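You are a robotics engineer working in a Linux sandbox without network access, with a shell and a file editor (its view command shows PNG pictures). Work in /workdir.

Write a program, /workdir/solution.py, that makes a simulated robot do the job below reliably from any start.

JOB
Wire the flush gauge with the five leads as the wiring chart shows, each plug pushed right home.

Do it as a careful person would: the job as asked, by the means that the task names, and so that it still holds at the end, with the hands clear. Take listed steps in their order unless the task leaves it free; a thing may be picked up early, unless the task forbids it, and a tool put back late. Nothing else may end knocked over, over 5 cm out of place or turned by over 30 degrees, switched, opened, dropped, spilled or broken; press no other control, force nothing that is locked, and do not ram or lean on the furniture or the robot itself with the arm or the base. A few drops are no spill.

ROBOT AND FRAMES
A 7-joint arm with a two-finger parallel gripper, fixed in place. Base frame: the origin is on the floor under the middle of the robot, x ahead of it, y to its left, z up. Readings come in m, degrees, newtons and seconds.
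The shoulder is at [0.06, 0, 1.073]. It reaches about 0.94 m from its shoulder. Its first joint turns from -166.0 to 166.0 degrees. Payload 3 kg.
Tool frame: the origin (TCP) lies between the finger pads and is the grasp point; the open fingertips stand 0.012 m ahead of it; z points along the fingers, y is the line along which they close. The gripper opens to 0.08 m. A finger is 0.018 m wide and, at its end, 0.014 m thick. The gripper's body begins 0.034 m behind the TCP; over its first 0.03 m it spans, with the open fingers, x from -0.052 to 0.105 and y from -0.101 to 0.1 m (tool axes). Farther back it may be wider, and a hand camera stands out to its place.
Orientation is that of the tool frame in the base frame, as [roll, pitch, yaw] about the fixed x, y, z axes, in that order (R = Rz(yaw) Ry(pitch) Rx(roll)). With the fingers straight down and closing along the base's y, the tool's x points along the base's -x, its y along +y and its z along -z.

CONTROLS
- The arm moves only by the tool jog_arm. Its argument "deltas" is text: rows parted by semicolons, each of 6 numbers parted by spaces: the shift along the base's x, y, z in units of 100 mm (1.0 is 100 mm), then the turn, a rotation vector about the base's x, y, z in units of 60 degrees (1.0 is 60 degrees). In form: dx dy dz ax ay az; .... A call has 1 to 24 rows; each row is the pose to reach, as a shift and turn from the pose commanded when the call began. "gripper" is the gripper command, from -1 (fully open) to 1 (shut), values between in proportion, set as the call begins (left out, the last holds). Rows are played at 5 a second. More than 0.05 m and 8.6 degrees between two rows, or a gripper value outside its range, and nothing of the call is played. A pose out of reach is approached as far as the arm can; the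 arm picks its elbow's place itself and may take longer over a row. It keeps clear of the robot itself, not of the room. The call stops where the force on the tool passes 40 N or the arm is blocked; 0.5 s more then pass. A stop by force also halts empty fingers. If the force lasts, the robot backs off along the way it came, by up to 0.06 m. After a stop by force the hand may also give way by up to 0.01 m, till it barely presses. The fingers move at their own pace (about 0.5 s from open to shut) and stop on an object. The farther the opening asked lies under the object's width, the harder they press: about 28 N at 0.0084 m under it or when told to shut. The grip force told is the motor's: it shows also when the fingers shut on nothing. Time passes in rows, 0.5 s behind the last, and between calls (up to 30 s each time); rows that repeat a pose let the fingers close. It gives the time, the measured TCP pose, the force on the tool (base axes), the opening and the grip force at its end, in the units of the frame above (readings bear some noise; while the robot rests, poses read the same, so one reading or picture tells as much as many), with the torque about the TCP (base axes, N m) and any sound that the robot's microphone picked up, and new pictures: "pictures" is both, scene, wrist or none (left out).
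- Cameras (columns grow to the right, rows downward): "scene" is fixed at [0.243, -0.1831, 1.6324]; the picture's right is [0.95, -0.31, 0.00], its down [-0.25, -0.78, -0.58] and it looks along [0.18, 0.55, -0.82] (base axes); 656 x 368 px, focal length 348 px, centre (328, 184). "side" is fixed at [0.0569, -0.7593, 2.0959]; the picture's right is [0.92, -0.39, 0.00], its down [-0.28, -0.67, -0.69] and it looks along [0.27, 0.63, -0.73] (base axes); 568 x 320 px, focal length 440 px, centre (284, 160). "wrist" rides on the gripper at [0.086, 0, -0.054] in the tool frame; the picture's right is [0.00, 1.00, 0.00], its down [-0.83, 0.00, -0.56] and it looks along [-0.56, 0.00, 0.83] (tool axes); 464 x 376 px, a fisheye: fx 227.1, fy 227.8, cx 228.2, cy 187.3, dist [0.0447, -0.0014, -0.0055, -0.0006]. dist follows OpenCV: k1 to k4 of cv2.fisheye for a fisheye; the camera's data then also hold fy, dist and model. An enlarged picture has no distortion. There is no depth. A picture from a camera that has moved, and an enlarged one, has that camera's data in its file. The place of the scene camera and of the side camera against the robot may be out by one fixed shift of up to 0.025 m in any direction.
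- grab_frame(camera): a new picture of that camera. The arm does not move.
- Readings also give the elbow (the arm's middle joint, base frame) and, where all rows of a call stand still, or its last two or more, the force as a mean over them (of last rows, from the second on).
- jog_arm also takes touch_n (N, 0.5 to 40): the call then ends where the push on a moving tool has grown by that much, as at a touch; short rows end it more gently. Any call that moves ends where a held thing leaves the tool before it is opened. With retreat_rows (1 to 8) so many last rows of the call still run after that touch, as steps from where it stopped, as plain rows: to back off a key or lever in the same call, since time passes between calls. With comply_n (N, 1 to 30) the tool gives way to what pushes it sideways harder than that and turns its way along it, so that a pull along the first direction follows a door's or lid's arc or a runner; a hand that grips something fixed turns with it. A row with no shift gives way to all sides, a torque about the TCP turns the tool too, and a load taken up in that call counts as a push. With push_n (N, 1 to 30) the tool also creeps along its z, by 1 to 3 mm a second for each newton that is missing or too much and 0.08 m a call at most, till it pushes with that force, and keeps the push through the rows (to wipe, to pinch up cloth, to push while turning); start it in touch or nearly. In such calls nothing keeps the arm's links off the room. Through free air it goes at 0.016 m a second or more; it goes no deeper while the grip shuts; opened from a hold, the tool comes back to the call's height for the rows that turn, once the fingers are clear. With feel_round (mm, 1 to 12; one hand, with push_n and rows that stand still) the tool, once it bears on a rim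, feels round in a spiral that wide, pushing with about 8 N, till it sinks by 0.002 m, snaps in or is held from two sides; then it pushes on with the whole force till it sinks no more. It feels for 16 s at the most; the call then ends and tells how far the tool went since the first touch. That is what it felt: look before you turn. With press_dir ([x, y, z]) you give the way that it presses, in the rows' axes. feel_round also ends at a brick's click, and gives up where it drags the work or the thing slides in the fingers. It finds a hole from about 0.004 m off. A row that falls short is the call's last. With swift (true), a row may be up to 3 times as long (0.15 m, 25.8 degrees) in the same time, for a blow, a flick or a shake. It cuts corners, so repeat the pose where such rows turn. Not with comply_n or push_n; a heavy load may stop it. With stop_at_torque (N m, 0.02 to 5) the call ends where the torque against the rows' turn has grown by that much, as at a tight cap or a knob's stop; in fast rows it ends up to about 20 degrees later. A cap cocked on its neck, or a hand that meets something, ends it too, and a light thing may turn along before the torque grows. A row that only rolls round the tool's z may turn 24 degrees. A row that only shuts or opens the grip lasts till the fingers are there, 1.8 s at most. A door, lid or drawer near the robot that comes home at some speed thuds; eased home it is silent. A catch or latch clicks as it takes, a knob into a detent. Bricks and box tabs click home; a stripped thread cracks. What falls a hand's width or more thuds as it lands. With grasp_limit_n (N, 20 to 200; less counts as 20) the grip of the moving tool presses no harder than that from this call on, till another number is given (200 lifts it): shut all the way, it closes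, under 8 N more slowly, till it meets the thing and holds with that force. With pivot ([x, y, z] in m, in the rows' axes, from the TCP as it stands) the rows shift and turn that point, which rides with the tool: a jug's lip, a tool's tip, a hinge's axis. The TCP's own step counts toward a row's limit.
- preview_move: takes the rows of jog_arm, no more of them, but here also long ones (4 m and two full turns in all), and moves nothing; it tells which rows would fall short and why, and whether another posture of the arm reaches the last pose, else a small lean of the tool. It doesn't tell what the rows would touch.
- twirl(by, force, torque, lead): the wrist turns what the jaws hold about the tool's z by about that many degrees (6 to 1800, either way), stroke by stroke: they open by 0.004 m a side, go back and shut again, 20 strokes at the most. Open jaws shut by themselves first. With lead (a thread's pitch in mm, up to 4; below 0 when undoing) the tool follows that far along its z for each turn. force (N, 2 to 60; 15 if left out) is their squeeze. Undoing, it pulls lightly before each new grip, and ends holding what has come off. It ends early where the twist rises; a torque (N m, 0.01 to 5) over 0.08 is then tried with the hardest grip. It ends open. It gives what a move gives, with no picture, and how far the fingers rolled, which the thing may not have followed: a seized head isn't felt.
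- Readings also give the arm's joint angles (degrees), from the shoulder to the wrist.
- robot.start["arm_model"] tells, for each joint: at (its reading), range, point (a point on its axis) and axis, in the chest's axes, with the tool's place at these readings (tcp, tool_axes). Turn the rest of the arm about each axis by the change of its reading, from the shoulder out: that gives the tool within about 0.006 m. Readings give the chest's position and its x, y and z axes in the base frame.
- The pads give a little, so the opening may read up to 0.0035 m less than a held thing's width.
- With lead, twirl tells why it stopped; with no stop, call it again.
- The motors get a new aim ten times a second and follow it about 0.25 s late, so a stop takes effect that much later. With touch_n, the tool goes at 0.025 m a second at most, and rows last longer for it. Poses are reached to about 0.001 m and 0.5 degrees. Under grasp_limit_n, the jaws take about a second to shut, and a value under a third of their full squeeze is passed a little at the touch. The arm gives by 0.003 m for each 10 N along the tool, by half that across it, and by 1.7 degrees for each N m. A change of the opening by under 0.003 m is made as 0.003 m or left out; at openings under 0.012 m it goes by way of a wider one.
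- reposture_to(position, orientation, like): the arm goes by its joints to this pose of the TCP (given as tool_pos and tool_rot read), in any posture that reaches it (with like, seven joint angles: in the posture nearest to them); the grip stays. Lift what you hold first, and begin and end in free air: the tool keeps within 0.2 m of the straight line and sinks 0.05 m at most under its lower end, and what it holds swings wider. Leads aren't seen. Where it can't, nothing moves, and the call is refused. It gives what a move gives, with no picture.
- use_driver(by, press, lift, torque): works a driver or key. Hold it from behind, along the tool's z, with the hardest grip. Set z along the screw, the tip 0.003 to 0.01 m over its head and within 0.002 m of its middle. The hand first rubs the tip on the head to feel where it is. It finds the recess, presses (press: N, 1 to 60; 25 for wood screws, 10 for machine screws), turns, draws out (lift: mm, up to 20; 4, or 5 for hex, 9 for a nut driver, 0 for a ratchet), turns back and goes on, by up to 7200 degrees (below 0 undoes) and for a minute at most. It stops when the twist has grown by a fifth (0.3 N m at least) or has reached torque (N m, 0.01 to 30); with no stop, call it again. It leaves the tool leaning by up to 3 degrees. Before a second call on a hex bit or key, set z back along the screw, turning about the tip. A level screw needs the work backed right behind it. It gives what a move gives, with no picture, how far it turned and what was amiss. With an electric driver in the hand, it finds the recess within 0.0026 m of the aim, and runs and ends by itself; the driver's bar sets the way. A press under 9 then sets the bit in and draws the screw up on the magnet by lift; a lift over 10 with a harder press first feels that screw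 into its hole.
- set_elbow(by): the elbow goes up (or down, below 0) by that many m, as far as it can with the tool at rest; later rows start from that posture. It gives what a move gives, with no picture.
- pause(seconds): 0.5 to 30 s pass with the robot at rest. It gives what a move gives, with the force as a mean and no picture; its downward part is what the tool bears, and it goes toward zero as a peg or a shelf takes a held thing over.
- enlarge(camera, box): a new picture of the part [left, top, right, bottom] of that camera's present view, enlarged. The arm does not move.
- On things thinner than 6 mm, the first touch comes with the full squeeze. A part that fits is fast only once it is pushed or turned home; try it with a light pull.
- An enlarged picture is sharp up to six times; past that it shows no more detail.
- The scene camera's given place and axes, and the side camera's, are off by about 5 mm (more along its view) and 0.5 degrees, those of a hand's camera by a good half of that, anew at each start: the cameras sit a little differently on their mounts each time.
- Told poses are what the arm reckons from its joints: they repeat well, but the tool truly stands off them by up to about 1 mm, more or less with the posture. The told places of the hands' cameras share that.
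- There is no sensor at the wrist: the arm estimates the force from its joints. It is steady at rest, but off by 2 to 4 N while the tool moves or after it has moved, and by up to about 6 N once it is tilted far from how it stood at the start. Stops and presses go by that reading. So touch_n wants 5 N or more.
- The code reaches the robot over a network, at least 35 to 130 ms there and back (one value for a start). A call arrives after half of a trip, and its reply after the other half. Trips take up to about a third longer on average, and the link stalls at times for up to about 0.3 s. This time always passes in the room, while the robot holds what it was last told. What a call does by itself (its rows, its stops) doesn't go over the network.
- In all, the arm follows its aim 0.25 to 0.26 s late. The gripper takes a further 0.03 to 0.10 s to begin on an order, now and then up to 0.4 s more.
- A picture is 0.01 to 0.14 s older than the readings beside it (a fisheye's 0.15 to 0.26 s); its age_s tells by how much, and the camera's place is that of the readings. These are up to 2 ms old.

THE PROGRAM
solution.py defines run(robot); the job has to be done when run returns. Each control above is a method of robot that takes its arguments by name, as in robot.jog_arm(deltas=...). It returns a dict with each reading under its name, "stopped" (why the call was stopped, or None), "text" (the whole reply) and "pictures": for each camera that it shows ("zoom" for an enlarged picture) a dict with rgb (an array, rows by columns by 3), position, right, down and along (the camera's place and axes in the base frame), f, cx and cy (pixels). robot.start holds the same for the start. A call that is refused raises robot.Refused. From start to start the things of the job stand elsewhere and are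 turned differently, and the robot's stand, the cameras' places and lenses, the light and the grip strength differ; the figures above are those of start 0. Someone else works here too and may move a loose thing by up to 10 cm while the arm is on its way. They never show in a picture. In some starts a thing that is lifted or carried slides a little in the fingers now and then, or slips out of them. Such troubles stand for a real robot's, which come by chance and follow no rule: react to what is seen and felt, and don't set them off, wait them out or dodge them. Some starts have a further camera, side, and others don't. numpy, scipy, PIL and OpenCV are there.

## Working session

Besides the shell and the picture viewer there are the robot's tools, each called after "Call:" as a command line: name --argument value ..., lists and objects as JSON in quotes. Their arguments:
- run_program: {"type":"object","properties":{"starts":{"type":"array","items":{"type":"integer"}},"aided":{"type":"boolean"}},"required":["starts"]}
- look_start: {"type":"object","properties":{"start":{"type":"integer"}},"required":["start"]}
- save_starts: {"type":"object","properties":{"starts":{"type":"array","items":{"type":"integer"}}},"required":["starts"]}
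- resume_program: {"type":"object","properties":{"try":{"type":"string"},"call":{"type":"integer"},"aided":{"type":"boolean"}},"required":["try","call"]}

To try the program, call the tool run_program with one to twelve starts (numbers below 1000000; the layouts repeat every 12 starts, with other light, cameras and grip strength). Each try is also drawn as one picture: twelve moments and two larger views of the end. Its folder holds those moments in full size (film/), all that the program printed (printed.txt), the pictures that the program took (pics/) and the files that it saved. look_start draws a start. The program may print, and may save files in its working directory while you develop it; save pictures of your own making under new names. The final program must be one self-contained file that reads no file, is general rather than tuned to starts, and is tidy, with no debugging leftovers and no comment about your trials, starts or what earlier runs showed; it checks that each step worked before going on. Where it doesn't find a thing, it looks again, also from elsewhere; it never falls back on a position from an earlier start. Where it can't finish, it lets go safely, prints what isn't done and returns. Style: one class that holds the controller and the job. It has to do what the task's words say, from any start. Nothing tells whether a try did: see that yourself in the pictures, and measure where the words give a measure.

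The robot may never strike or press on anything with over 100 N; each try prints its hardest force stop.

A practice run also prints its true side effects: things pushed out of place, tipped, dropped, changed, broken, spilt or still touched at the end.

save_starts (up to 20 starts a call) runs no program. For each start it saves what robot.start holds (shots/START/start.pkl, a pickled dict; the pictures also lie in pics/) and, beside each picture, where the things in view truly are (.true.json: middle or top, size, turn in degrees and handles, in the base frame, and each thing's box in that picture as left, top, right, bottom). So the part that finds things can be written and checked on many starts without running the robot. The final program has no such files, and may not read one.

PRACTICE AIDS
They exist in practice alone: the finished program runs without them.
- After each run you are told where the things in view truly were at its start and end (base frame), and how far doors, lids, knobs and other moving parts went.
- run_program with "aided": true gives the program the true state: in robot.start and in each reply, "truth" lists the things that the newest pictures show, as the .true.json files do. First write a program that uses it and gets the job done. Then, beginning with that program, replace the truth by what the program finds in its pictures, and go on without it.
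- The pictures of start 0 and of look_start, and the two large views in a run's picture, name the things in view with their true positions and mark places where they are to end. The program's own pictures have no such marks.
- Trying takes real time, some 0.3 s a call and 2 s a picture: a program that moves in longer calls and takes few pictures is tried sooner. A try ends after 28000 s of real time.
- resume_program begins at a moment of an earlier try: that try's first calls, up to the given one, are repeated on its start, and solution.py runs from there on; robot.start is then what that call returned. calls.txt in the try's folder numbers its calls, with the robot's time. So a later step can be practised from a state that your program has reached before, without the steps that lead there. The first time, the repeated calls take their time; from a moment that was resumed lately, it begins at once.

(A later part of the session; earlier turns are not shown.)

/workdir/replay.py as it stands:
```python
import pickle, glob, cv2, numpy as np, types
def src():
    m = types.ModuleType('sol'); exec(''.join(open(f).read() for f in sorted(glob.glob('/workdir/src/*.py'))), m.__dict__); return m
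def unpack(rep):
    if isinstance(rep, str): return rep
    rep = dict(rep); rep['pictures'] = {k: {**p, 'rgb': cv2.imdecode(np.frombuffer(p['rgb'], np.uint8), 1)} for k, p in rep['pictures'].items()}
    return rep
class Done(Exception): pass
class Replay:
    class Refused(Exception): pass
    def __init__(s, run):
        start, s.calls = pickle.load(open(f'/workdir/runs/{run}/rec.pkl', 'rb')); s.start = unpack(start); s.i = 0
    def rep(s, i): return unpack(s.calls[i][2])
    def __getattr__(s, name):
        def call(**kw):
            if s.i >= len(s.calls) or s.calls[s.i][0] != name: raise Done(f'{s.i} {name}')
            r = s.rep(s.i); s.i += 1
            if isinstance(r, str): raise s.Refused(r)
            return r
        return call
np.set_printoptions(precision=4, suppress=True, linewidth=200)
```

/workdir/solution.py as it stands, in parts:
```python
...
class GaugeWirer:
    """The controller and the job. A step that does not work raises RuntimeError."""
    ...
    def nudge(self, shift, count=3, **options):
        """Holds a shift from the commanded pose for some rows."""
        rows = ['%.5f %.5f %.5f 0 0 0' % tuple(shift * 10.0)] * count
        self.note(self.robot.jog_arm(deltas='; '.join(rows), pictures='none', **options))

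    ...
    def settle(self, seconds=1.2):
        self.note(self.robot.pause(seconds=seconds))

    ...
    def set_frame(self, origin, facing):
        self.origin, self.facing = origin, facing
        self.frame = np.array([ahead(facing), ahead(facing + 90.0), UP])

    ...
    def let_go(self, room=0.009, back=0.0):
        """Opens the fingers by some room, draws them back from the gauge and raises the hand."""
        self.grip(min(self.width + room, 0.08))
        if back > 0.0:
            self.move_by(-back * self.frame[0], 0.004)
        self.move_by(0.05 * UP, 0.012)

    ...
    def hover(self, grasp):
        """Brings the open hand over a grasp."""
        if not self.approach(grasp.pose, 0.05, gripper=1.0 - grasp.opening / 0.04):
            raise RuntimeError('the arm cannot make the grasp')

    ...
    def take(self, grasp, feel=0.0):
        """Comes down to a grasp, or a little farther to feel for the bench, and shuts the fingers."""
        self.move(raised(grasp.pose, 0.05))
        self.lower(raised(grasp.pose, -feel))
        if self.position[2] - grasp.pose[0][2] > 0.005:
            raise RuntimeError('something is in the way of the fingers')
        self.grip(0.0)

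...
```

Call:
run_program --starts '[336,337,338,339,340,341,342,343,344,345,346,347]'

```text
start 336: the program ran to its end; ended at 1124 s after 509 calls; force stops 0; side effects: none; picture: runs/048_start336/film.png
truly, at the start (base frame, m): red lead middle [0.256, 0.347, 0.743]; red plug middle [0.266, 0.643, 0.747], turned -2.0 degrees; red plug middle [0.246, 0.052, 0.747], turned 178.0 degrees; yellow lead middle [0.323, 0.425, 0.743]; yellow plug middle [0.321, 0.721, 0.747], turned 0.0 degrees; yellow plug middle [0.328, 0.13, 0.747], turned -180.0 degrees; green lead middle [0.492, 0.25, 0.743]; green plug middle [0.536, 0.539, 0.747], turned -9.0 degrees; green plug middle [0.451, -0.038, 0.747], turned -179.0 degrees; blue lead middle [0.459, 0.245, 0.743]; blue plug middle [0.448, 0.537, 0.747], turned -3.0 degrees; blue plug middle [0.512, -0.043, 0.747], turned -176.0 degrees; black lead middle [0.489, 0.352, 0.743]; black plug middle [0.53, 0.645, 0.746], turned -7.0 degrees; black plug middle [0.423, 0.065, 0.746], turned 162.0 degrees
truly, at the end (base frame, m): red lead middle [0.395, 0.586, 0.757]; red plug middle [0.537, 0.71, 0.785], turned -90.0 degrees; red plug middle [0.537, 0.44, 0.785], turned -90.0 degrees; yellow lead middle [0.388, 0.548, 0.755]; yellow plug middle [0.537, 0.6, 0.785], turned -90.0 degrees; yellow plug middle [0.537, 0.49, 0.785], turned -90.0 degrees; green lead middle [0.386, 0.259, 0.753]; green plug middle [0.537, 0.18, 0.785], turned -90.0 degrees; green plug middle [0.537, 0.34, 0.785], turned -90.0 degrees; blue lead middle [0.399, 0.234, 0.757]; blue plug middle [0.537, 0.09, 0.785], turned -90.0 degrees; blue plug middle [0.537, 0.39, 0.785], turned -90.0 degrees; black lead middle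 [0.402, 0.14, 0.755]; black plug middle [0.536, -0.01, 0.785], turned -90.0 degrees; black plug middle [0.536, 0.29, 0.785], turned -90.0 degrees

start 337: the program ran to its end; ended at 1123 s after 517 calls; force stops 0; side effects: none; picture: runs/048_start337/film.png
truly, at the start (base frame, m): red lead middle [0.32, 0.344, 0.743]; red plug middle [0.355, 0.637, 0.747], turned -5.0 degrees; red plug middle [0.304, 0.05, 0.747], turned 174.0 degrees; yellow lead middle [0.344, 0.413, 0.743]; yellow plug middle [0.304, 0.705, 0.747], turned 7.0 degrees; yellow plug middle [0.387, 0.121, 0.747], turned -172.0 degrees; green lead middle [0.426, 0.363, 0.743]; green plug middle [0.41, 0.659, 0.747], turned 3.0 degrees; green plug middle [0.444, 0.068, 0.747], turned -177.0 degrees; blue lead middle [0.497, 0.193, 0.743]; blue plug middle [0.468, 0.488, 0.747], turned 6.0 degrees; blue plug middle [0.526, -0.101, 0.747], turned -174.0 degrees; black lead middle [0.556, 0.346, 0.743]; black plug middle [0.578, 0.641, 0.746], turned -4.0 degrees; black plug middle [0.534, 0.051, 0.746], turned 176.0 degrees
truly, at the end (base frame, m): red lead middle [0.501, 0.495, 0.754]; red plug middle [0.587, 0.66, 0.785], turned -90.0 degrees; red plug middle [0.587, 0.389, 0.785], turned -88.0 degrees; yellow lead middle [0.438, 0.487, 0.755]; yellow plug middle [0.587, 0.55, 0.785], turned -90.0 degrees; yellow plug middle [0.587, 0.44, 0.785], turned -90.0 degrees; green lead middle [0.438, 0.208, 0.757]; green plug middle [0.587, 0.29, 0.785], turned -90.0 degrees; green plug middle [0.587, 0.13, 0.785], turned -90.0 degrees; blue lead middle [0.451, 0.2, 0.756]; blue plug middle [0.587, 0.34, 0.785], turned -90.0 degrees; blue plug middle [0.587,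 0.04, 0.785], turned -90.0 degrees; black lead middle [0.45, 0.1, 0.755]; black plug middle [0.586, 0.24, 0.785], turned -90.0 degrees; black plug middle [0.586, -0.06, 0.785], turned -90.0 degrees

start 338: the program ran to its end; ended at 1117 s after 532 calls; force stops 0; side effects: none; picture: runs/048_start338/film.png
truly, at the start (base frame, m): red lead middle [0.318, 0.478, 0.743]; red plug middle [0.319, 0.774, 0.747], turned 0.0 degrees; red plug middle [0.317, 0.182, 0.747], turned 180.0 degrees; yellow lead middle [0.358, 0.279, 0.743]; yellow plug middle [0.358, 0.575, 0.747], turned 0.0 degrees; yellow plug middle [0.36, -0.017, 0.747], turned -180.0 degrees; green lead middle [0.467, 0.26, 0.743]; green plug middle [0.425, 0.552, 0.747], turned 8.0 degrees; green plug middle [0.511, -0.033, 0.747], turned -172.0 degrees; blue lead middle [0.558, 0.356, 0.743]; blue plug middle [0.574, 0.651, 0.747], turned -3.0 degrees; blue plug middle [0.543, 0.06, 0.748], turned 177.0 degrees; black lead middle [0.541, 0.183, 0.743]; black plug middle [0.499, 0.476, 0.746], turned 8.0 degrees; black plug middle [0.581, -0.109, 0.746], turned -172.0 degrees
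truly, at the end (base frame, m): red lead middle [0.447, 0.54, 0.758]; red plug middle [0.586, 0.66, 0.785], turned -90.0 degrees; red plug middle [0.586, 0.39, 0.786], turned -90.0 degrees; yellow lead middle [0.441, 0.507, 0.756]; yellow plug middle [0.587, 0.55, 0.785], turned -90.0 degrees; yellow plug middle [0.587, 0.44, 0.785], turned -90.0 degrees; green lead middle [0.441, 0.19, 0.756]; green plug middle [0.587, 0.29, 0.785], turned -90.0 degrees; green plug middle [0.587, 0.13, 0.785], turned -90.0 degrees; blue lead middle [0.449, 0.197, 0.759]; blue plug middle [0.586, 0.34, 0.785], turned -91.0 degrees; blue plug middle [0.587, 0.04, 0.785], turned -90.0 degrees; black lead middle [0.449, 0.094, 0.756]; black plug middle [0.586, 0.24, 0.785], turned -90.0 degrees; black plug middle [0.586, -0.06, 0.785], turned -90.0 degrees

start 339: the program ran to its end; ended at 1161 s after 561 calls; force stops 0; side effects: none; picture: runs/048_start339/film.png
truly, at the start (base frame, m): red lead middle [0.361, 0.194, 0.743]; red plug middle [0.358, 0.49, 0.747], turned 1.0 degrees; red plug middle [0.364, -0.101, 0.747], turned -179.0 degrees; yellow lead middle [0.456, 0.277, 0.743]; yellow plug middle [0.424, 0.568, 0.747], turned 6.0 degrees; yellow plug middle [0.491, -0.008, 0.747], turned -156.0 degrees; green lead middle [0.477, 0.122, 0.743]; green plug middle [0.466, 0.414, 0.748], turned -2.0 degrees; green plug middle [0.488, -0.172, 0.747], turned -175.0 degrees; blue lead middle [0.558, 0.206, 0.743]; blue plug middle [0.578, 0.501, 0.747], turned -4.0 degrees; blue plug middle [0.538, -0.089, 0.747], turned 176.0 degrees; black lead middle [0.589, 0.082, 0.743]; black plug middle [0.592, 0.378, 0.746], turned -1.0 degrees; black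 plug middle [0.584, -0.213, 0.746], turned 179.0 degrees
truly, at the end (base frame, m): red lead middle [0.496, 0.437, 0.758]; red plug middle [0.637, 0.56, 0.785], turned -90.0 degrees; red plug middle [0.637, 0.29, 0.785], turned -90.0 degrees; yellow lead middle [0.485, 0.39, 0.757]; yellow plug middle [0.637, 0.45, 0.785], turned 90.0 degrees; yellow plug middle [0.637, 0.34, 0.785], turned 90.0 degrees; green lead middle [0.485, 0.118, 0.756]; green plug middle [0.637, 0.03, 0.785], turned -90.0 degrees; green plug middle [0.637, 0.19, 0.785], turned -90.0 degrees; blue lead middle [0.501, 0.1, 0.756]; blue plug middle [0.637, -0.06, 0.785], turned -90.0 degrees; blue plug middle [0.637, 0.24, 0.785], turned -90.0 degrees; black lead middle [0.504, 0.002, 0.755]; black plug middle [0.637, -0.16, 0.785], turned -90.0 degrees; black plug middle [0.636, 0.141, 0.785], turned -90.0 degrees

start 340: the program ran to its end; ended at 1027 s after 480 calls; force stops 0; side effects: none; picture: runs/048_start340/film.png
truly, at the start (base frame, m): red lead middle [0.338, 0.403, 0.743]; red plug middle [0.291, 0.695, 0.747], turned 10.0 degrees; red plug middle [0.384, 0.111, 0.747], turned -174.0 degrees; yellow lead middle [0.444, 0.424, 0.743]; yellow plug middle [0.398, 0.716, 0.747], turned 10.0 degrees; yellow plug middle [0.5, 0.133, 0.747], turned -173.0 degrees; green lead middle [0.356, 0.143, 0.743]; green plug middle [0.385, 0.438, 0.747], turned -4.0 degrees; green plug middle [0.337, -0.152, 0.747], turned 175.0 degrees; blue lead middle [0.4, 0.285, 0.743]; blue plug middle [0.403, 0.58, 0.747], turned -1.0 degrees; blue plug middle [0.396, -0.011, 0.747], turned 179.0 degrees; black lead middle [0.483, 0.354, 0.743]; black plug middle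 [0.514, 0.645, 0.746], turned -3.0 degrees; black plug middle [0.443, 0.063, 0.746], turned 173.0 degrees
truly, at the end (base frame, m): red lead middle [0.395, 0.485, 0.757]; red plug middle [0.536, 0.61, 0.785], turned -90.0 degrees; red plug middle [0.537, 0.34, 0.785], turned -90.0 degrees; yellow lead middle [0.398, 0.443, 0.756]; yellow plug middle [0.537, 0.5, 0.785], turned -90.0 degrees; yellow plug middle [0.537, 0.39, 0.785], turned -90.0 degrees; green lead middle [0.391, 0.139, 0.756]; green plug middle [0.537, 0.24, 0.785], turned -90.0 degrees; green plug middle [0.537, 0.08, 0.785], turned -90.0 degrees; blue lead middle [0.406, 0.13, 0.756]; blue plug middle [0.537, 0.29, 0.785], turned -90.0 degrees; blue plug middle [0.537, -0.01, 0.785], turned -90.0 degrees; black lead middle [0.404, 0.058, 0.755]; black plug middle [0.536, -0.11, 0.785], turned -91.0 degrees; black plug middle [0.536, 0.19, 0.785], turned -90.0 degrees

start 341: the program ran to its end; ended at 1089 s after 507 calls; force stops 0; side effects: none; picture: runs/048_start341/film.png
truly, at the start (base frame, m): red lead middle [0.349, 0.278, 0.743]; red plug middle [0.337, 0.573, 0.747], turned 2.0 degrees; red plug middle [0.36, -0.018, 0.747], turned -178.0 degrees; yellow lead middle [0.395, 0.495, 0.743]; yellow plug middle [0.397, 0.791, 0.747], turned 0.0 degrees; yellow plug middle [0.395, 0.2, 0.747], turned 180.0 degrees; green lead middle [0.487, 0.194, 0.743]; green plug middle [0.564, 0.469, 0.747], turned -33.0 degrees; green plug middle [0.441, -0.095, 0.747], turned 168.0 degrees; blue lead middle [0.528, 0.294, 0.743]; blue plug middle [0.51, 0.583, 0.747], turned -12.0 degrees; blue plug middle [0.555, 0.0, 0.747], turned -175.0 degrees; black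 lead middle [0.48, 0.375, 0.743]; black plug middle [0.47, 0.67, 0.746], turned 2.0 degrees; black plug middle [0.49, 0.08, 0.747], turned -178.0 degrees
truly, at the end (base frame, m): red lead middle [0.446, 0.531, 0.757]; red plug middle [0.587, 0.66, 0.785], turned -90.0 degrees; red plug middle [0.587, 0.39, 0.785], turned -90.0 degrees; yellow lead middle [0.435, 0.499, 0.755]; yellow plug middle [0.587, 0.44, 0.785], turned -90.0 degrees; yellow plug middle [0.587, 0.55, 0.785], turned -90.0 degrees; green lead middle [0.437, 0.228, 0.754]; green plug middle [0.587, 0.13, 0.785], turned -90.0 degrees; green plug middle [0.587, 0.29, 0.785], turned -90.0 degrees; blue lead middle [0.521, 0.148, 0.766]; blue plug middle [0.587, 0.34, 0.785], turned 90.0 degrees; blue plug middle [0.587, 0.04, 0.785], turned 91.0 degrees; black lead middle [0.449, 0.085, 0.755]; black plug middle [0.586, 0.24, 0.785], turned -90.0 degrees; black plug middle [0.586, -0.06, 0.785], turned -90.0 degrees

start 342: the program ran to its end; ended at 1107 s after 508 calls; force stops 0; side effects: none; picture: runs/048_start342/film.png
truly, at the start (base frame, m): red lead middle [0.359, 0.367, 0.743]; red plug middle [0.414, 0.658, 0.747], turned -11.0 degrees; red plug middle [0.305, 0.076, 0.747], turned 169.0 degrees; yellow lead middle [0.356, 0.227, 0.743]; yellow plug middle [0.315, 0.512, 0.747], turned 31.0 degrees; yellow plug middle [0.338, -0.068, 0.747], turned 175.0 degrees; green lead middle [0.407, 0.193, 0.743]; green plug middle [0.425, 0.488, 0.747], turned -3.0 degrees; green plug middle [0.392, -0.102, 0.747], turned 177.0 degrees; blue lead middle [0.573, 0.271, 0.743]; blue plug middle [0.573, 0.566, 0.747], turned 0.0 degrees; blue plug middle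 [0.573, -0.025, 0.747], turned 180.0 degrees; black lead middle [0.533, 0.164, 0.743]; black plug middle [0.505, 0.456, 0.746], turned 12.0 degrees; black plug middle [0.518, -0.131, 0.746], turned 176.0 degrees
truly, at the end (base frame, m): red lead middle [0.446, 0.439, 0.758]; red plug middle [0.587, 0.56, 0.785], turned -90.0 degrees; red plug middle [0.587, 0.29, 0.785], turned -90.0 degrees; yellow lead middle [0.445, 0.424, 0.755]; yellow plug middle [0.587, 0.45, 0.785], turned -90.0 degrees; yellow plug middle [0.587, 0.34, 0.785], turned -90.0 degrees; green lead middle [0.44, 0.091, 0.757]; green plug middle [0.587, 0.19, 0.785], turned -90.0 degrees; green plug middle [0.587, 0.03, 0.785], turned -90.0 degrees; blue lead middle [0.449, 0.092, 0.757]; blue plug middle [0.587, -0.06, 0.785], turned -90.0 degrees; blue plug middle [0.587, 0.24, 0.785], turned -90.0 degrees; black lead middle [0.45, -0.005, 0.755]; black plug middle [0.586, 0.141, 0.785], turned -90.0 degrees; black plug middle [0.587, -0.16, 0.785], turned -90.0 degrees

start 343: the program ran to its end; ended at 1161 s after 551 calls; force stops 0; side effects: none; picture: runs/048_start343/film.png
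truly, at the start (base frame, m): red lead middle [0.26, 0.288, 0.743]; red plug middle [0.253, 0.583, 0.747], turned 1.0 degrees; red plug middle [0.267, -0.008, 0.747], turned -179.0 degrees; yellow lead middle [0.399, 0.308, 0.743]; yellow plug middle [0.357, 0.601, 0.747], turned 8.0 degrees; yellow plug middle [0.443, 0.015, 0.747], turned -172.0 degrees; green lead middle [0.341, 0.219, 0.743]; green plug middle [0.385, 0.511, 0.748], turned -9.0 degrees; green plug middle [0.302, -0.075, 0.747], turned 173.0 degrees; blue lead middle [0.46, 0.111, 0.743]; blue plug middle [0.439, 0.406, 0.747], turned 4.0 degrees; blue plug middle [0.483, -0.184, 0.747], turned -176.0 degrees; black lead middle [0.499, 0.209, 0.743]; black plug middle [0.474, 0.504, 0.746], turned 5.0 degrees; black plug middle [0.523, -0.085, 0.746], turned -175.0 degrees; wiring chart middle [0.851, 0.268, 0.946], turned -92.0 degrees
truly, at the end (base frame, m): red lead middle [0.396, 0.438, 0.758]; red plug middle [0.537, 0.56, 0.785], turned -90.0 degrees; red plug middle [0.537, 0.29, 0.785], turned -90.0 degrees; yellow lead middle [0.393, 0.413, 0.755]; yellow plug middle [0.537, 0.45, 0.785], turned -90.0 degrees; yellow plug middle [0.536, 0.339, 0.786], turned -88.0 degrees; green lead middle [0.39, 0.129, 0.756]; green plug middle [0.537, 0.19, 0.785], turned -90.0 degrees; green plug middle [0.537, 0.03, 0.784], turned -90.0 degrees; blue lead middle [0.401, 0.101, 0.756]; blue plug middle [0.537, 0.24, 0.785], turned -90.0 degrees; blue plug middle [0.537, -0.06, 0.785], turned -90.0 degrees; black lead middle [0.4, -0.005, 0.755]; black plug middle [0.536, 0.14, 0.785], turned -90.0 degrees; black plug middle [0.536, -0.16, 0.785], turned -90.0 degrees
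Trying again: the yellow plug did not go home

start 344: the program ran to its end; ended at 1083 s after 510 calls; force stops 0; side effects: none; picture: runs/048_start344/film.png
truly, at the start (base frame, m): red lead middle [0.297, 0.484, 0.743]; red plug middle [0.34, 0.773, 0.747], turned -15.0 degrees; red plug middle [0.259, 0.193, 0.747], turned 169.0 degrees; yellow lead middle [0.312, 0.394, 0.744]; yellow plug middle [0.292, 0.687, 0.747], turned 0.0 degrees; yellow plug middle [0.315, 0.102, 0.747], turned -180.0 degrees; green lead middle [0.376, 0.378, 0.743]; green plug middle [0.386, 0.673, 0.747], turned -2.0 degrees; green plug middle [0.367, 0.082, 0.747], turned 178.0 degrees; blue lead middle [0.428, 0.23, 0.743]; blue plug middle [0.412, 0.525, 0.747], turned 3.0 degrees; blue plug middle [0.445, -0.065, 0.747], turned -177.0 degrees; black lead middle [0.526, 0.263, 0.743]; black plug middle [0.538, 0.558, 0.746], turned -3.0 degrees; black plug middle [0.511, -0.032, 0.746], turned 177.0 degrees
truly, at the end (base frame, m): red lead middle [0.399, 0.537, 0.758]; red plug middle [0.536, 0.66, 0.785], turned 89.0 degrees; red plug middle [0.537, 0.39, 0.785], turned 90.0 degrees; yellow lead middle [0.389, 0.51, 0.756]; yellow plug middle [0.537, 0.55, 0.785], turned -90.0 degrees; yellow plug middle [0.537, 0.44, 0.785], turned -90.0 degrees; green lead middle [0.397, 0.172, 0.757]; green plug middle [0.536, 0.29, 0.784], turned -90.0 degrees; green plug middle [0.537, 0.13, 0.785], turned -90.0 degrees; blue lead middle [0.402, 0.181, 0.755]; blue plug middle [0.537, 0.34, 0.785], turned -90.0 degrees; blue plug middle [0.537, 0.04, 0.785], turned -90.0 degrees; black lead middle [0.4, 0.106, 0.756]; black plug middle [0.536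, 0.24, 0.785], turned -90.0 degrees; black plug middle [0.537, -0.06, 0.785], turned -90.0 degrees

start 345: the program ran to its end; ended at 1166 s after 538 calls; force stops 0; side effects: none; picture: runs/048_start345/film.png
truly, at the start (base frame, m): red lead middle [0.282, 0.198, 0.743]; red plug middle [0.29, 0.494, 0.747], turned -2.0 degrees; red plug middle [0.273, -0.098, 0.747], turned 178.0 degrees; yellow lead middle [0.36, 0.348, 0.743]; yellow plug middle [0.39, 0.643, 0.747], turned -6.0 degrees; yellow plug middle [0.333, 0.054, 0.747], turned 174.0 degrees; green lead middle [0.458, 0.275, 0.743]; green plug middle [0.407, 0.565, 0.747], turned 11.0 degrees; green plug middle [0.523, -0.012, 0.747], turned -166.0 degrees; blue lead middle [0.397, 0.182, 0.743]; blue plug middle [0.395, 0.477, 0.747], turned 0.0 degrees; blue plug middle [0.4, -0.114, 0.747], turned -180.0 degrees; black lead middle [0.494, 0.093, 0.742]; black plug middle [0.489, 0.387, 0.746], turned 1.0 degrees; black plug middle [0.497, -0.201, 0.746], turned -179.0 degrees
truly, at the end (base frame, m): red lead middle [0.396, 0.42, 0.757]; red plug middle [0.537, 0.56, 0.785], turned -90.0 degrees; red plug middle [0.537, 0.29, 0.785], turned -90.0 degrees; yellow lead middle [0.393, 0.378, 0.756]; yellow plug middle [0.537, 0.45, 0.785], turned -90.0 degrees; yellow plug middle [0.537, 0.34, 0.785], turned -90.0 degrees; green lead middle [0.392, 0.122, 0.755]; green plug middle [0.537, 0.19, 0.785], turned -90.0 degrees; green plug middle [0.537, 0.03, 0.785], turned -90.0 degrees; blue lead middle [0.399, 0.092, 0.758]; blue plug middle [0.536, 0.24, 0.786], turned -90.0 degrees; blue plug middle [0.537, -0.06, 0.785], turned -90.0 degrees; black lead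 middle [0.402, -0.006, 0.755]; black plug middle [0.536, -0.16, 0.785], turned -90.0 degrees; black plug middle [0.536, 0.14, 0.785], turned -90.0 degrees

start 346: the program ran to its end; ended at 1277 s after 565 calls; force stops 0; side effects: none; picture: runs/048_start346/film.png
truly, at the start (base frame, m): red lead middle [0.252, 0.394, 0.743]; red plug middle [0.258, 0.69, 0.747], turned -1.0 degrees; red plug middle [0.246, 0.099, 0.747], turned 179.0 degrees; yellow lead middle [0.452, 0.502, 0.748]; yellow plug middle [0.371, 0.781, 0.747], turned -177.0 degrees; yellow plug middle [0.525, 0.225, 0.747], turned -2.0 degrees; green lead middle [0.448, 0.197, 0.743]; green plug middle [0.48, 0.484, 0.747], turned -23.0 degrees; green plug middle [0.439, -0.098, 0.747], turned 175.0 degrees; blue lead middle [0.47, 0.34, 0.743]; blue plug middle [0.524, 0.629, 0.747], turned -6.0 degrees; blue plug middle [0.43, 0.049, 0.747], turned 178.0 degrees; black lead middle [0.532, 0.409, 0.743]; black plug middle [0.537, 0.704, 0.746], turned 1.0 degrees; black plug middle [0.525, 0.113, 0.746], turned 179.0 degrees
truly, at the end (base frame, m): red lead middle [0.436, 0.513, 0.762]; red plug middle [0.536, 0.66, 0.785], turned -90.0 degrees; red plug middle [0.537, 0.39, 0.785], turned -90.0 degrees; yellow lead middle [0.389, 0.498, 0.754]; yellow plug middle [0.537, 0.55, 0.785], turned -90.0 degrees; yellow plug middle [0.537, 0.44, 0.785], turned -90.0 degrees; green lead middle [0.441, 0.251, 0.757]; green plug middle [0.537, 0.13, 0.785], turned 93.0 degrees; green plug middle [0.537, 0.29, 0.785], turned 90.0 degrees; blue lead middle [0.401, 0.194, 0.756]; blue plug middle [0.537, 0.34, 0.785], turned -90.0 degrees; blue plug middle [0.537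, 0.04, 0.785], turned -90.0 degrees; black lead middle [0.4, 0.107, 0.759]; black plug middle [0.536, -0.058, 0.785], turned -95.0 degrees; black plug middle [0.536, 0.24, 0.785], turned -90.0 degrees
Trying again: the green plug did not go home

start 347: the program ran to its end; ended at 1056 s after 508 calls; force stops 0; side effects: none; picture: runs/048_start347/film.png
truly, at the start (base frame, m): red lead middle [0.419, 0.375, 0.743]; red plug middle [0.467, 0.665, 0.747], turned -6.0 degrees; red plug middle [0.376, 0.084, 0.747], turned 178.0 degrees; yellow lead middle [0.453, 0.46, 0.744]; yellow plug middle [0.43, 0.745, 0.747], turned -7.0 degrees; yellow plug middle [0.423, 0.179, 0.747], turned 159.0 degrees; green lead middle [0.481, 0.328, 0.743]; green plug middle [0.512, 0.622, 0.747], turned -5.0 degrees; green plug middle [0.451, 0.034, 0.747], turned 174.0 degrees; blue lead middle [0.556, 0.262, 0.744]; blue plug middle [0.463, 0.539, 0.751], turned 29.0 degrees; blue plug middle [0.622, -0.025, 0.747], turned -171.0 degrees; black lead middle [0.572, 0.153, 0.743]; black plug middle [0.618, 0.443, 0.746], turned -7.0 degrees; black plug middle [0.53, -0.136, 0.746], turned 171.0 degrees
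truly, at the end (base frame, m): red lead middle [0.497, 0.49, 0.757]; red plug middle [0.637, 0.61, 0.785], turned -90.0 degrees; red plug middle [0.637, 0.34, 0.785], turned -90.0 degrees; yellow lead middle [0.494, 0.469, 0.754]; yellow plug middle [0.637, 0.5, 0.785], turned -90.0 degrees; yellow plug middle [0.637, 0.39, 0.785], turned -90.0 degrees; green lead middle [0.493, 0.135, 0.757]; green plug middle [0.637, 0.24, 0.785], turned -90.0 degrees; green plug middle [0.637, 0.08, 0.785], turned -90.0 degrees; blue lead middle [0.499, 0.146, 0.756]; blue plug middle [0.637, 0.29, 0.784], turned -90.0 degrees; blue plug middle [0.637, -0.01, 0.785], turned -90.0 degrees; black lead middle [0.502, 0.05, 0.755]; black plug middle [0.636, -0.11, 0.785], turned -90.0 degrees; black plug middle [0.636, 0.19, 0.785], turned -90.0 degrees
```

```bash
cd /workdir; head -5 runs/048_start346/calls.txt | cut -c1-250; for d in runs/048_*; do echo "$d snap $(grep -c snap $d/calls.txt) pop $(grep -c 'pop' $d/calls.txt) thud $(grep -c thud $d/calls.txt) left $(grep -ci 'left the\|slid\|slip' $d/calls.txt) printed: $(cat $d/printed.txt | tr '\n' '|')"; done; ls runs/048_start346/pics | tail -30; ls runs/048_start346/film
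```

```text
1 0.1 s grab_frame
2 1.5 s jog_arm
3 1.7 s grab_frame
4 4.8 s jog_arm
5 7.0 s pause
runs/048_start336 snap 0 pop 0 thud 0 left 0 printed: 
runs/048_start337 snap 0 pop 0 thud 0 left 0 printed: 
runs/048_start338 snap 0 pop 0 thud 0 left 0 printed: 
runs/048_start339 snap 0 pop 0 thud 0 left 0 printed: 
runs/048_start340 snap 0 pop 0 thud 0 left 0 printed: 
runs/048_start341 snap 0 pop 0 thud 0 left 0 printed: 
runs/048_start342 snap 0 pop 0 thud 0 left 0 printed: 
runs/048_start343 snap 0 pop 0 thud 0 left 0 printed: Trying again: the yellow plug did not go home|
runs/048_start344 snap 0 pop 0 thud 0 left 0 printed: 
runs/048_start345 snap 0 pop 0 thud 0 left 0 printed: 
runs/048_start346 snap 0 pop 0 thud 0 left 0 printed: Trying again: the green plug did not go home|
runs/048_start347 snap 0 pop 0 thud 0 left 0 printed: 
580_zoom.json
580_zoom.png
602_zoom.json
602_zoom.png
603_zoom.json
603_zoom.png
607_zoom.json
607_zoom.png
608_zoom.json
608_zoom.png
609_zoom.json
609_zoom.png
610_zoom.json
610_zoom.png
613_zoom.json
613_zoom.png
614_zoom.json
614_zoom.png
615_zoom.json
615_zoom.png
616_zoom.json
616_zoom.png
617_zoom.json
617_zoom.png
620_zoom.json
620_zoom.png
621_zoom.json
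621_zoom.png
622_zoom.json
622_zoom.png
00_0s.png
01_38s.png
02_79s.png
03_125s.png
04_201s.png
05_280s.png
06_445s.png
07_623s.png
08_826s.png
09_970s.png
10_1139s.png
11_1277s.png
```

View /workdir/runs/048_start346/film.png

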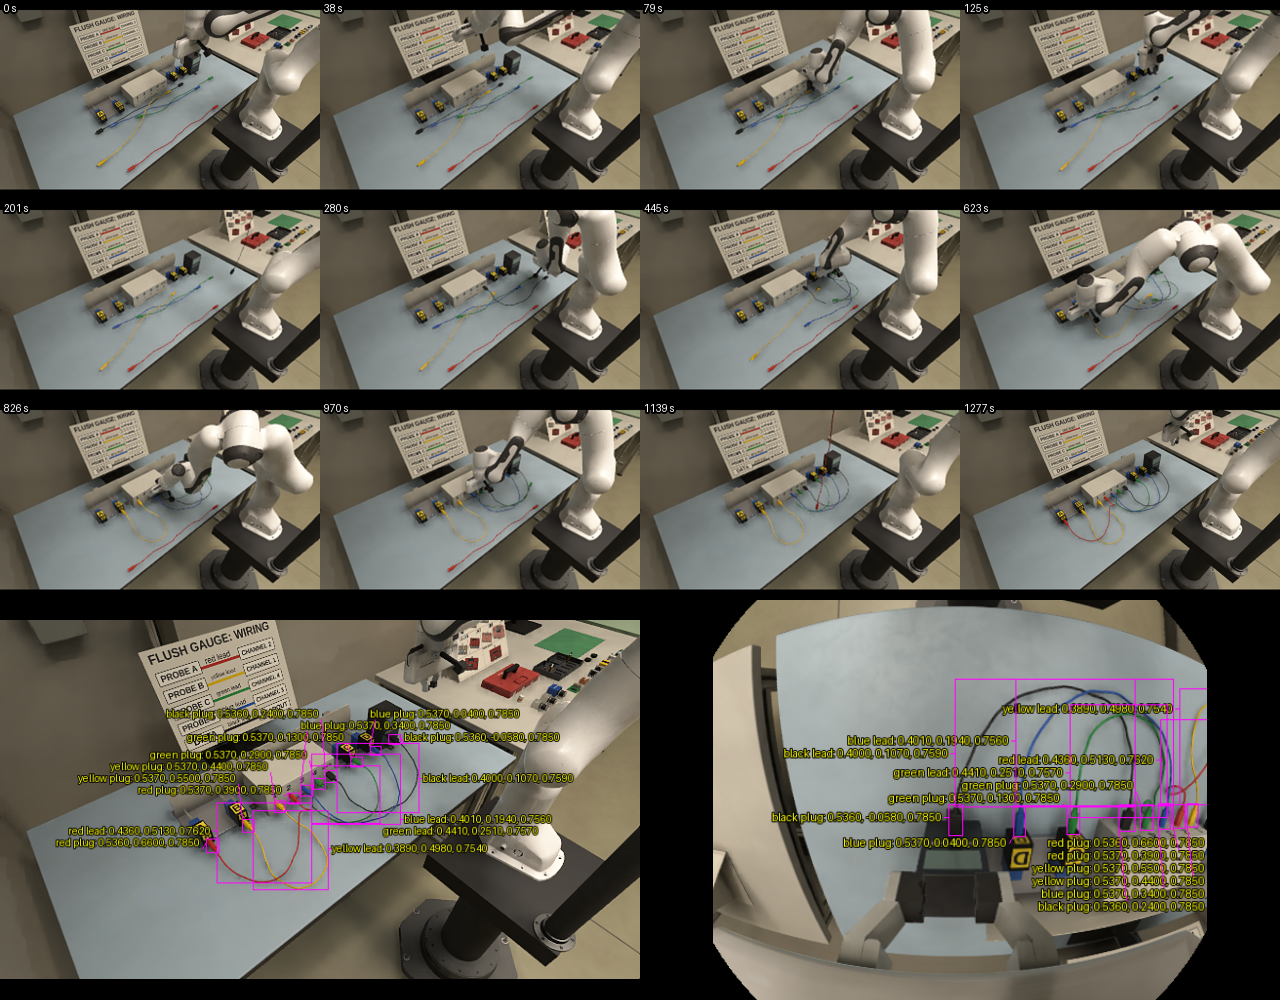

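```bash
cd /workdir; python - <<'EOF'
import cv2,numpy as np
ims=[cv2.resize(cv2.imread(f'runs/048_start346/pics/{n}_zoom.png'),(400,400)) for n in (620,621,615,616)]
cv2.imwrite('v/a.png',np.hstack(ims[:3]))
EOF
tail -26 runs/048_start346/calls.txt | tr '\n' ';'
```

```text
540 1251.6 s jog_arm;541 1252.6 s jog_arm;542 1254.5 s jog_arm;543 1256.1 s jog_arm;544 1260.4 s reposture_to;545 1261.8 s pause;546 1262.0 s enlarge;547 1262.2 s enlarge;548 1264.1 s jog_arm;549 1265.5 s pause;550 1265.6 s enlarge;551 1265.9 s enlarge;552 1266.1 s enlarge;553 1266.5 s enlarge;554 1269.2 s jog_arm;555 1270.6 s pause;556 1270.7 s enlarge;557 1271.2 s enlarge;558 1271.5 s enlarge;559 1271.7 s enlarge;560 1272.0 s enlarge;561 1274.4 s jog_arm;562 1275.9 s pause;563 1276.0 s enlarge;564 1276.4 s enlarge;565 1276.7 s enlarge;
```

View /workdir/v/a.png

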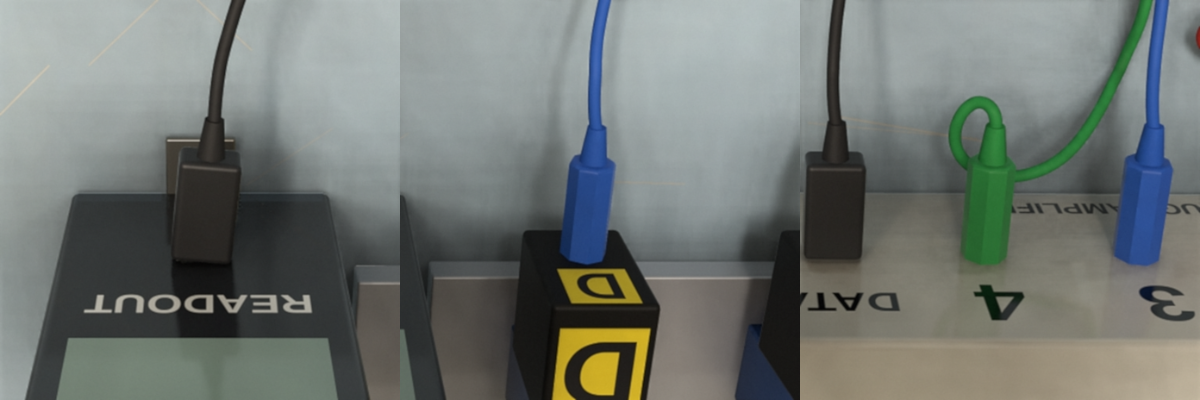

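```bash
cd /workdir; python - <<'EOF'
from dv import *
R=Replay('046_start334')
start={'arm_model':{'point':[list(map(float,p)) for p in R.start['arm_model']['point']]},'chest position':list(map(float,R.start['chest position']))}
open('x_pull.py','w').write('''
def run(robot):
    robot.start = {**robot.start, **robot.pause(seconds=0.5), **%r}
    w = GaugeWirer(robot); w.set_frame(np.array([0.555, 0.34, 0.74]), 0.0)
    for left, pose in ((-0.4, (np.array([0.5263, -0.0590, 0.7945]), 0.0, 28.0, 0.0)), (-0.1, (np.array([0.5318, 0.24, 0.794]), 0.0, 2.0, 0.0))):
        g = SimpleNamespace(pose=pose, width=0.0186, opening=0.030, socket=left, roll=0.0)
        w.hover(g); w.take(g); w.settle(); p = w.position
        print('socket', left, 'width', w.width, w.reply['wrist_force'], w.reply.get('heard'))
        for k in range(8):
            w.nudge(-0.001 * w.frame[0], 3)
            print('  pulled', k + 1, 'moved %%.1f' %% ((p - w.position)[0] * 1000), w.reply['wrist_force'], w.reply.get('heard'))
        w.let_go()
''' % start)
EOF
cat src/*.py x_pull.py > solution.py; python -c "import ast;ast.parse(open('solution.py').read())"
```

```text
(no output)
```

Call:
resume_program --try "048_start346" --call 565

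```text
start 346: the program ran to its end; ended at 1334 s after 39 calls; force stops 0; side effects: none; picture: runs/049_start346/film.png
truly, at the start (base frame, m): red lead middle [0.252, 0.394, 0.743]; red plug middle [0.258, 0.69, 0.747], turned -1.0 degrees; red plug middle [0.246, 0.099, 0.747], turned 179.0 degrees; yellow lead middle [0.452, 0.502, 0.748]; yellow plug middle [0.371, 0.781, 0.747], turned -177.0 degrees; yellow plug middle [0.525, 0.225, 0.747], turned -2.0 degrees; green lead middle [0.448, 0.197, 0.743]; green plug middle [0.48, 0.484, 0.747], turned -23.0 degrees; green plug middle [0.439, -0.098, 0.747], turned 175.0 degrees; blue lead middle [0.47, 0.34, 0.743]; blue plug middle [0.524, 0.629, 0.747], turned -6.0 degrees; blue plug middle [0.43, 0.049, 0.747], turned 178.0 degrees; black lead middle [0.532, 0.409, 0.743]; black plug middle [0.537, 0.704, 0.746], turned 1.0 degrees; black plug middle [0.525, 0.113, 0.746], turned 179.0 degrees
truly, at the end (base frame, m): red lead middle [0.436, 0.513, 0.762]; red plug middle [0.536, 0.66, 0.785], turned -90.0 degrees; red plug middle [0.537, 0.39, 0.785], turned -90.0 degrees; yellow lead middle [0.389, 0.498, 0.754]; yellow plug middle [0.537, 0.55, 0.785], turned -90.0 degrees; yellow plug middle [0.537, 0.44, 0.785], turned -90.0 degrees; green lead middle [0.441, 0.251, 0.757]; green plug middle [0.537, 0.13, 0.785], turned 93.0 degrees; green plug middle [0.537, 0.29, 0.785], turned 90.0 degrees; blue lead middle [0.4, 0.192, 0.756]; blue plug middle [0.537, 0.34, 0.785], turned -90.0 degrees; blue plug middle [0.537, 0.04, 0.785], turned -90.0 degrees; black lead middle [0.39, 0.11, 0.745]; black plug middle [0.527, -0.048, 0.746], turned -97.0 degrees; black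 plug middle [0.527, 0.245, 0.748], turned -103.0 degrees; wiring chart middle [0.876, 0.37, 0.946], turned -91.0 degrees
socket -0.4 width 0.0183 [-0.5, -2.3, 2.8] None
  pulled 1 moved 0.1 [1.6, -2.9, 2.6] None
  pulled 2 moved 0.1 [5.1, -3.0, 2.8] None
  pulled 3 moved 0.5 [4.9, -2.9, 2.7] None
  pulled 4 moved 1.0 [7.3, -2.8, 2.5] None
  pulled 5 moved 1.4 [7.7, -2.7, 2.7] None
  pulled 6 moved 3.1 [8.5, -2.7, 2.6] None
  pulled 7 moved 3.2 [8.1, -2.7, 2.8] None
  pulled 8 moved 8.2 [-0.4, 0.3, 2.9] pop
socket -0.1 width 0.0179 [0.3, 0.2, 2.7] None
  pulled 1 moved 0.1 [4.4, 0.4, 2.3] None
  pulled 2 moved 0.1 [4.5, 0.6, 2.2] None
  pulled 3 moved 0.4 [7.7, 1.1, 2.1] None
  pulled 4 moved 2.0 [7.9, 0.2, 1.5] None
  pulled 5 moved 3.0 [8.0, 0.2, 1.9] None
  pulled 6 moved 3.7 [8.3, 0.4, 2.1] None
  pulled 7 moved 7.7 [-2.1, -0.6, 2.7] pop
  pulled 8 moved 7.8 [-0.5, -0.3, 2.1] None
```

```bash
cd /workdir; cat src/*.py > solution.py; md5sum solution.py old/final_a.py runs/048_start336/solution.py runs/048_start347/solution.py; tail -5 solution.py; python -c "import solution; print(solution.run)"
```

```text
b5849f60d6ff7af76dafd1ac8c58a9b2  solution.py
b5849f60d6ff7af76dafd1ac8c58a9b2  old/final_a.py
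b5849f60d6ff7af76dafd1ac8c58a9b2  runs/048_start336/solution.py
b5849f60d6ff7af76dafd1ac8c58a9b2  runs/048_start347/solution.py
                print('Not done: the %s lead has %d of its 2 plugs in.' % (colour, count))


def run(robot):
    GaugeWirer(robot).run()
<function run at 0x7f26e57e4400>
```

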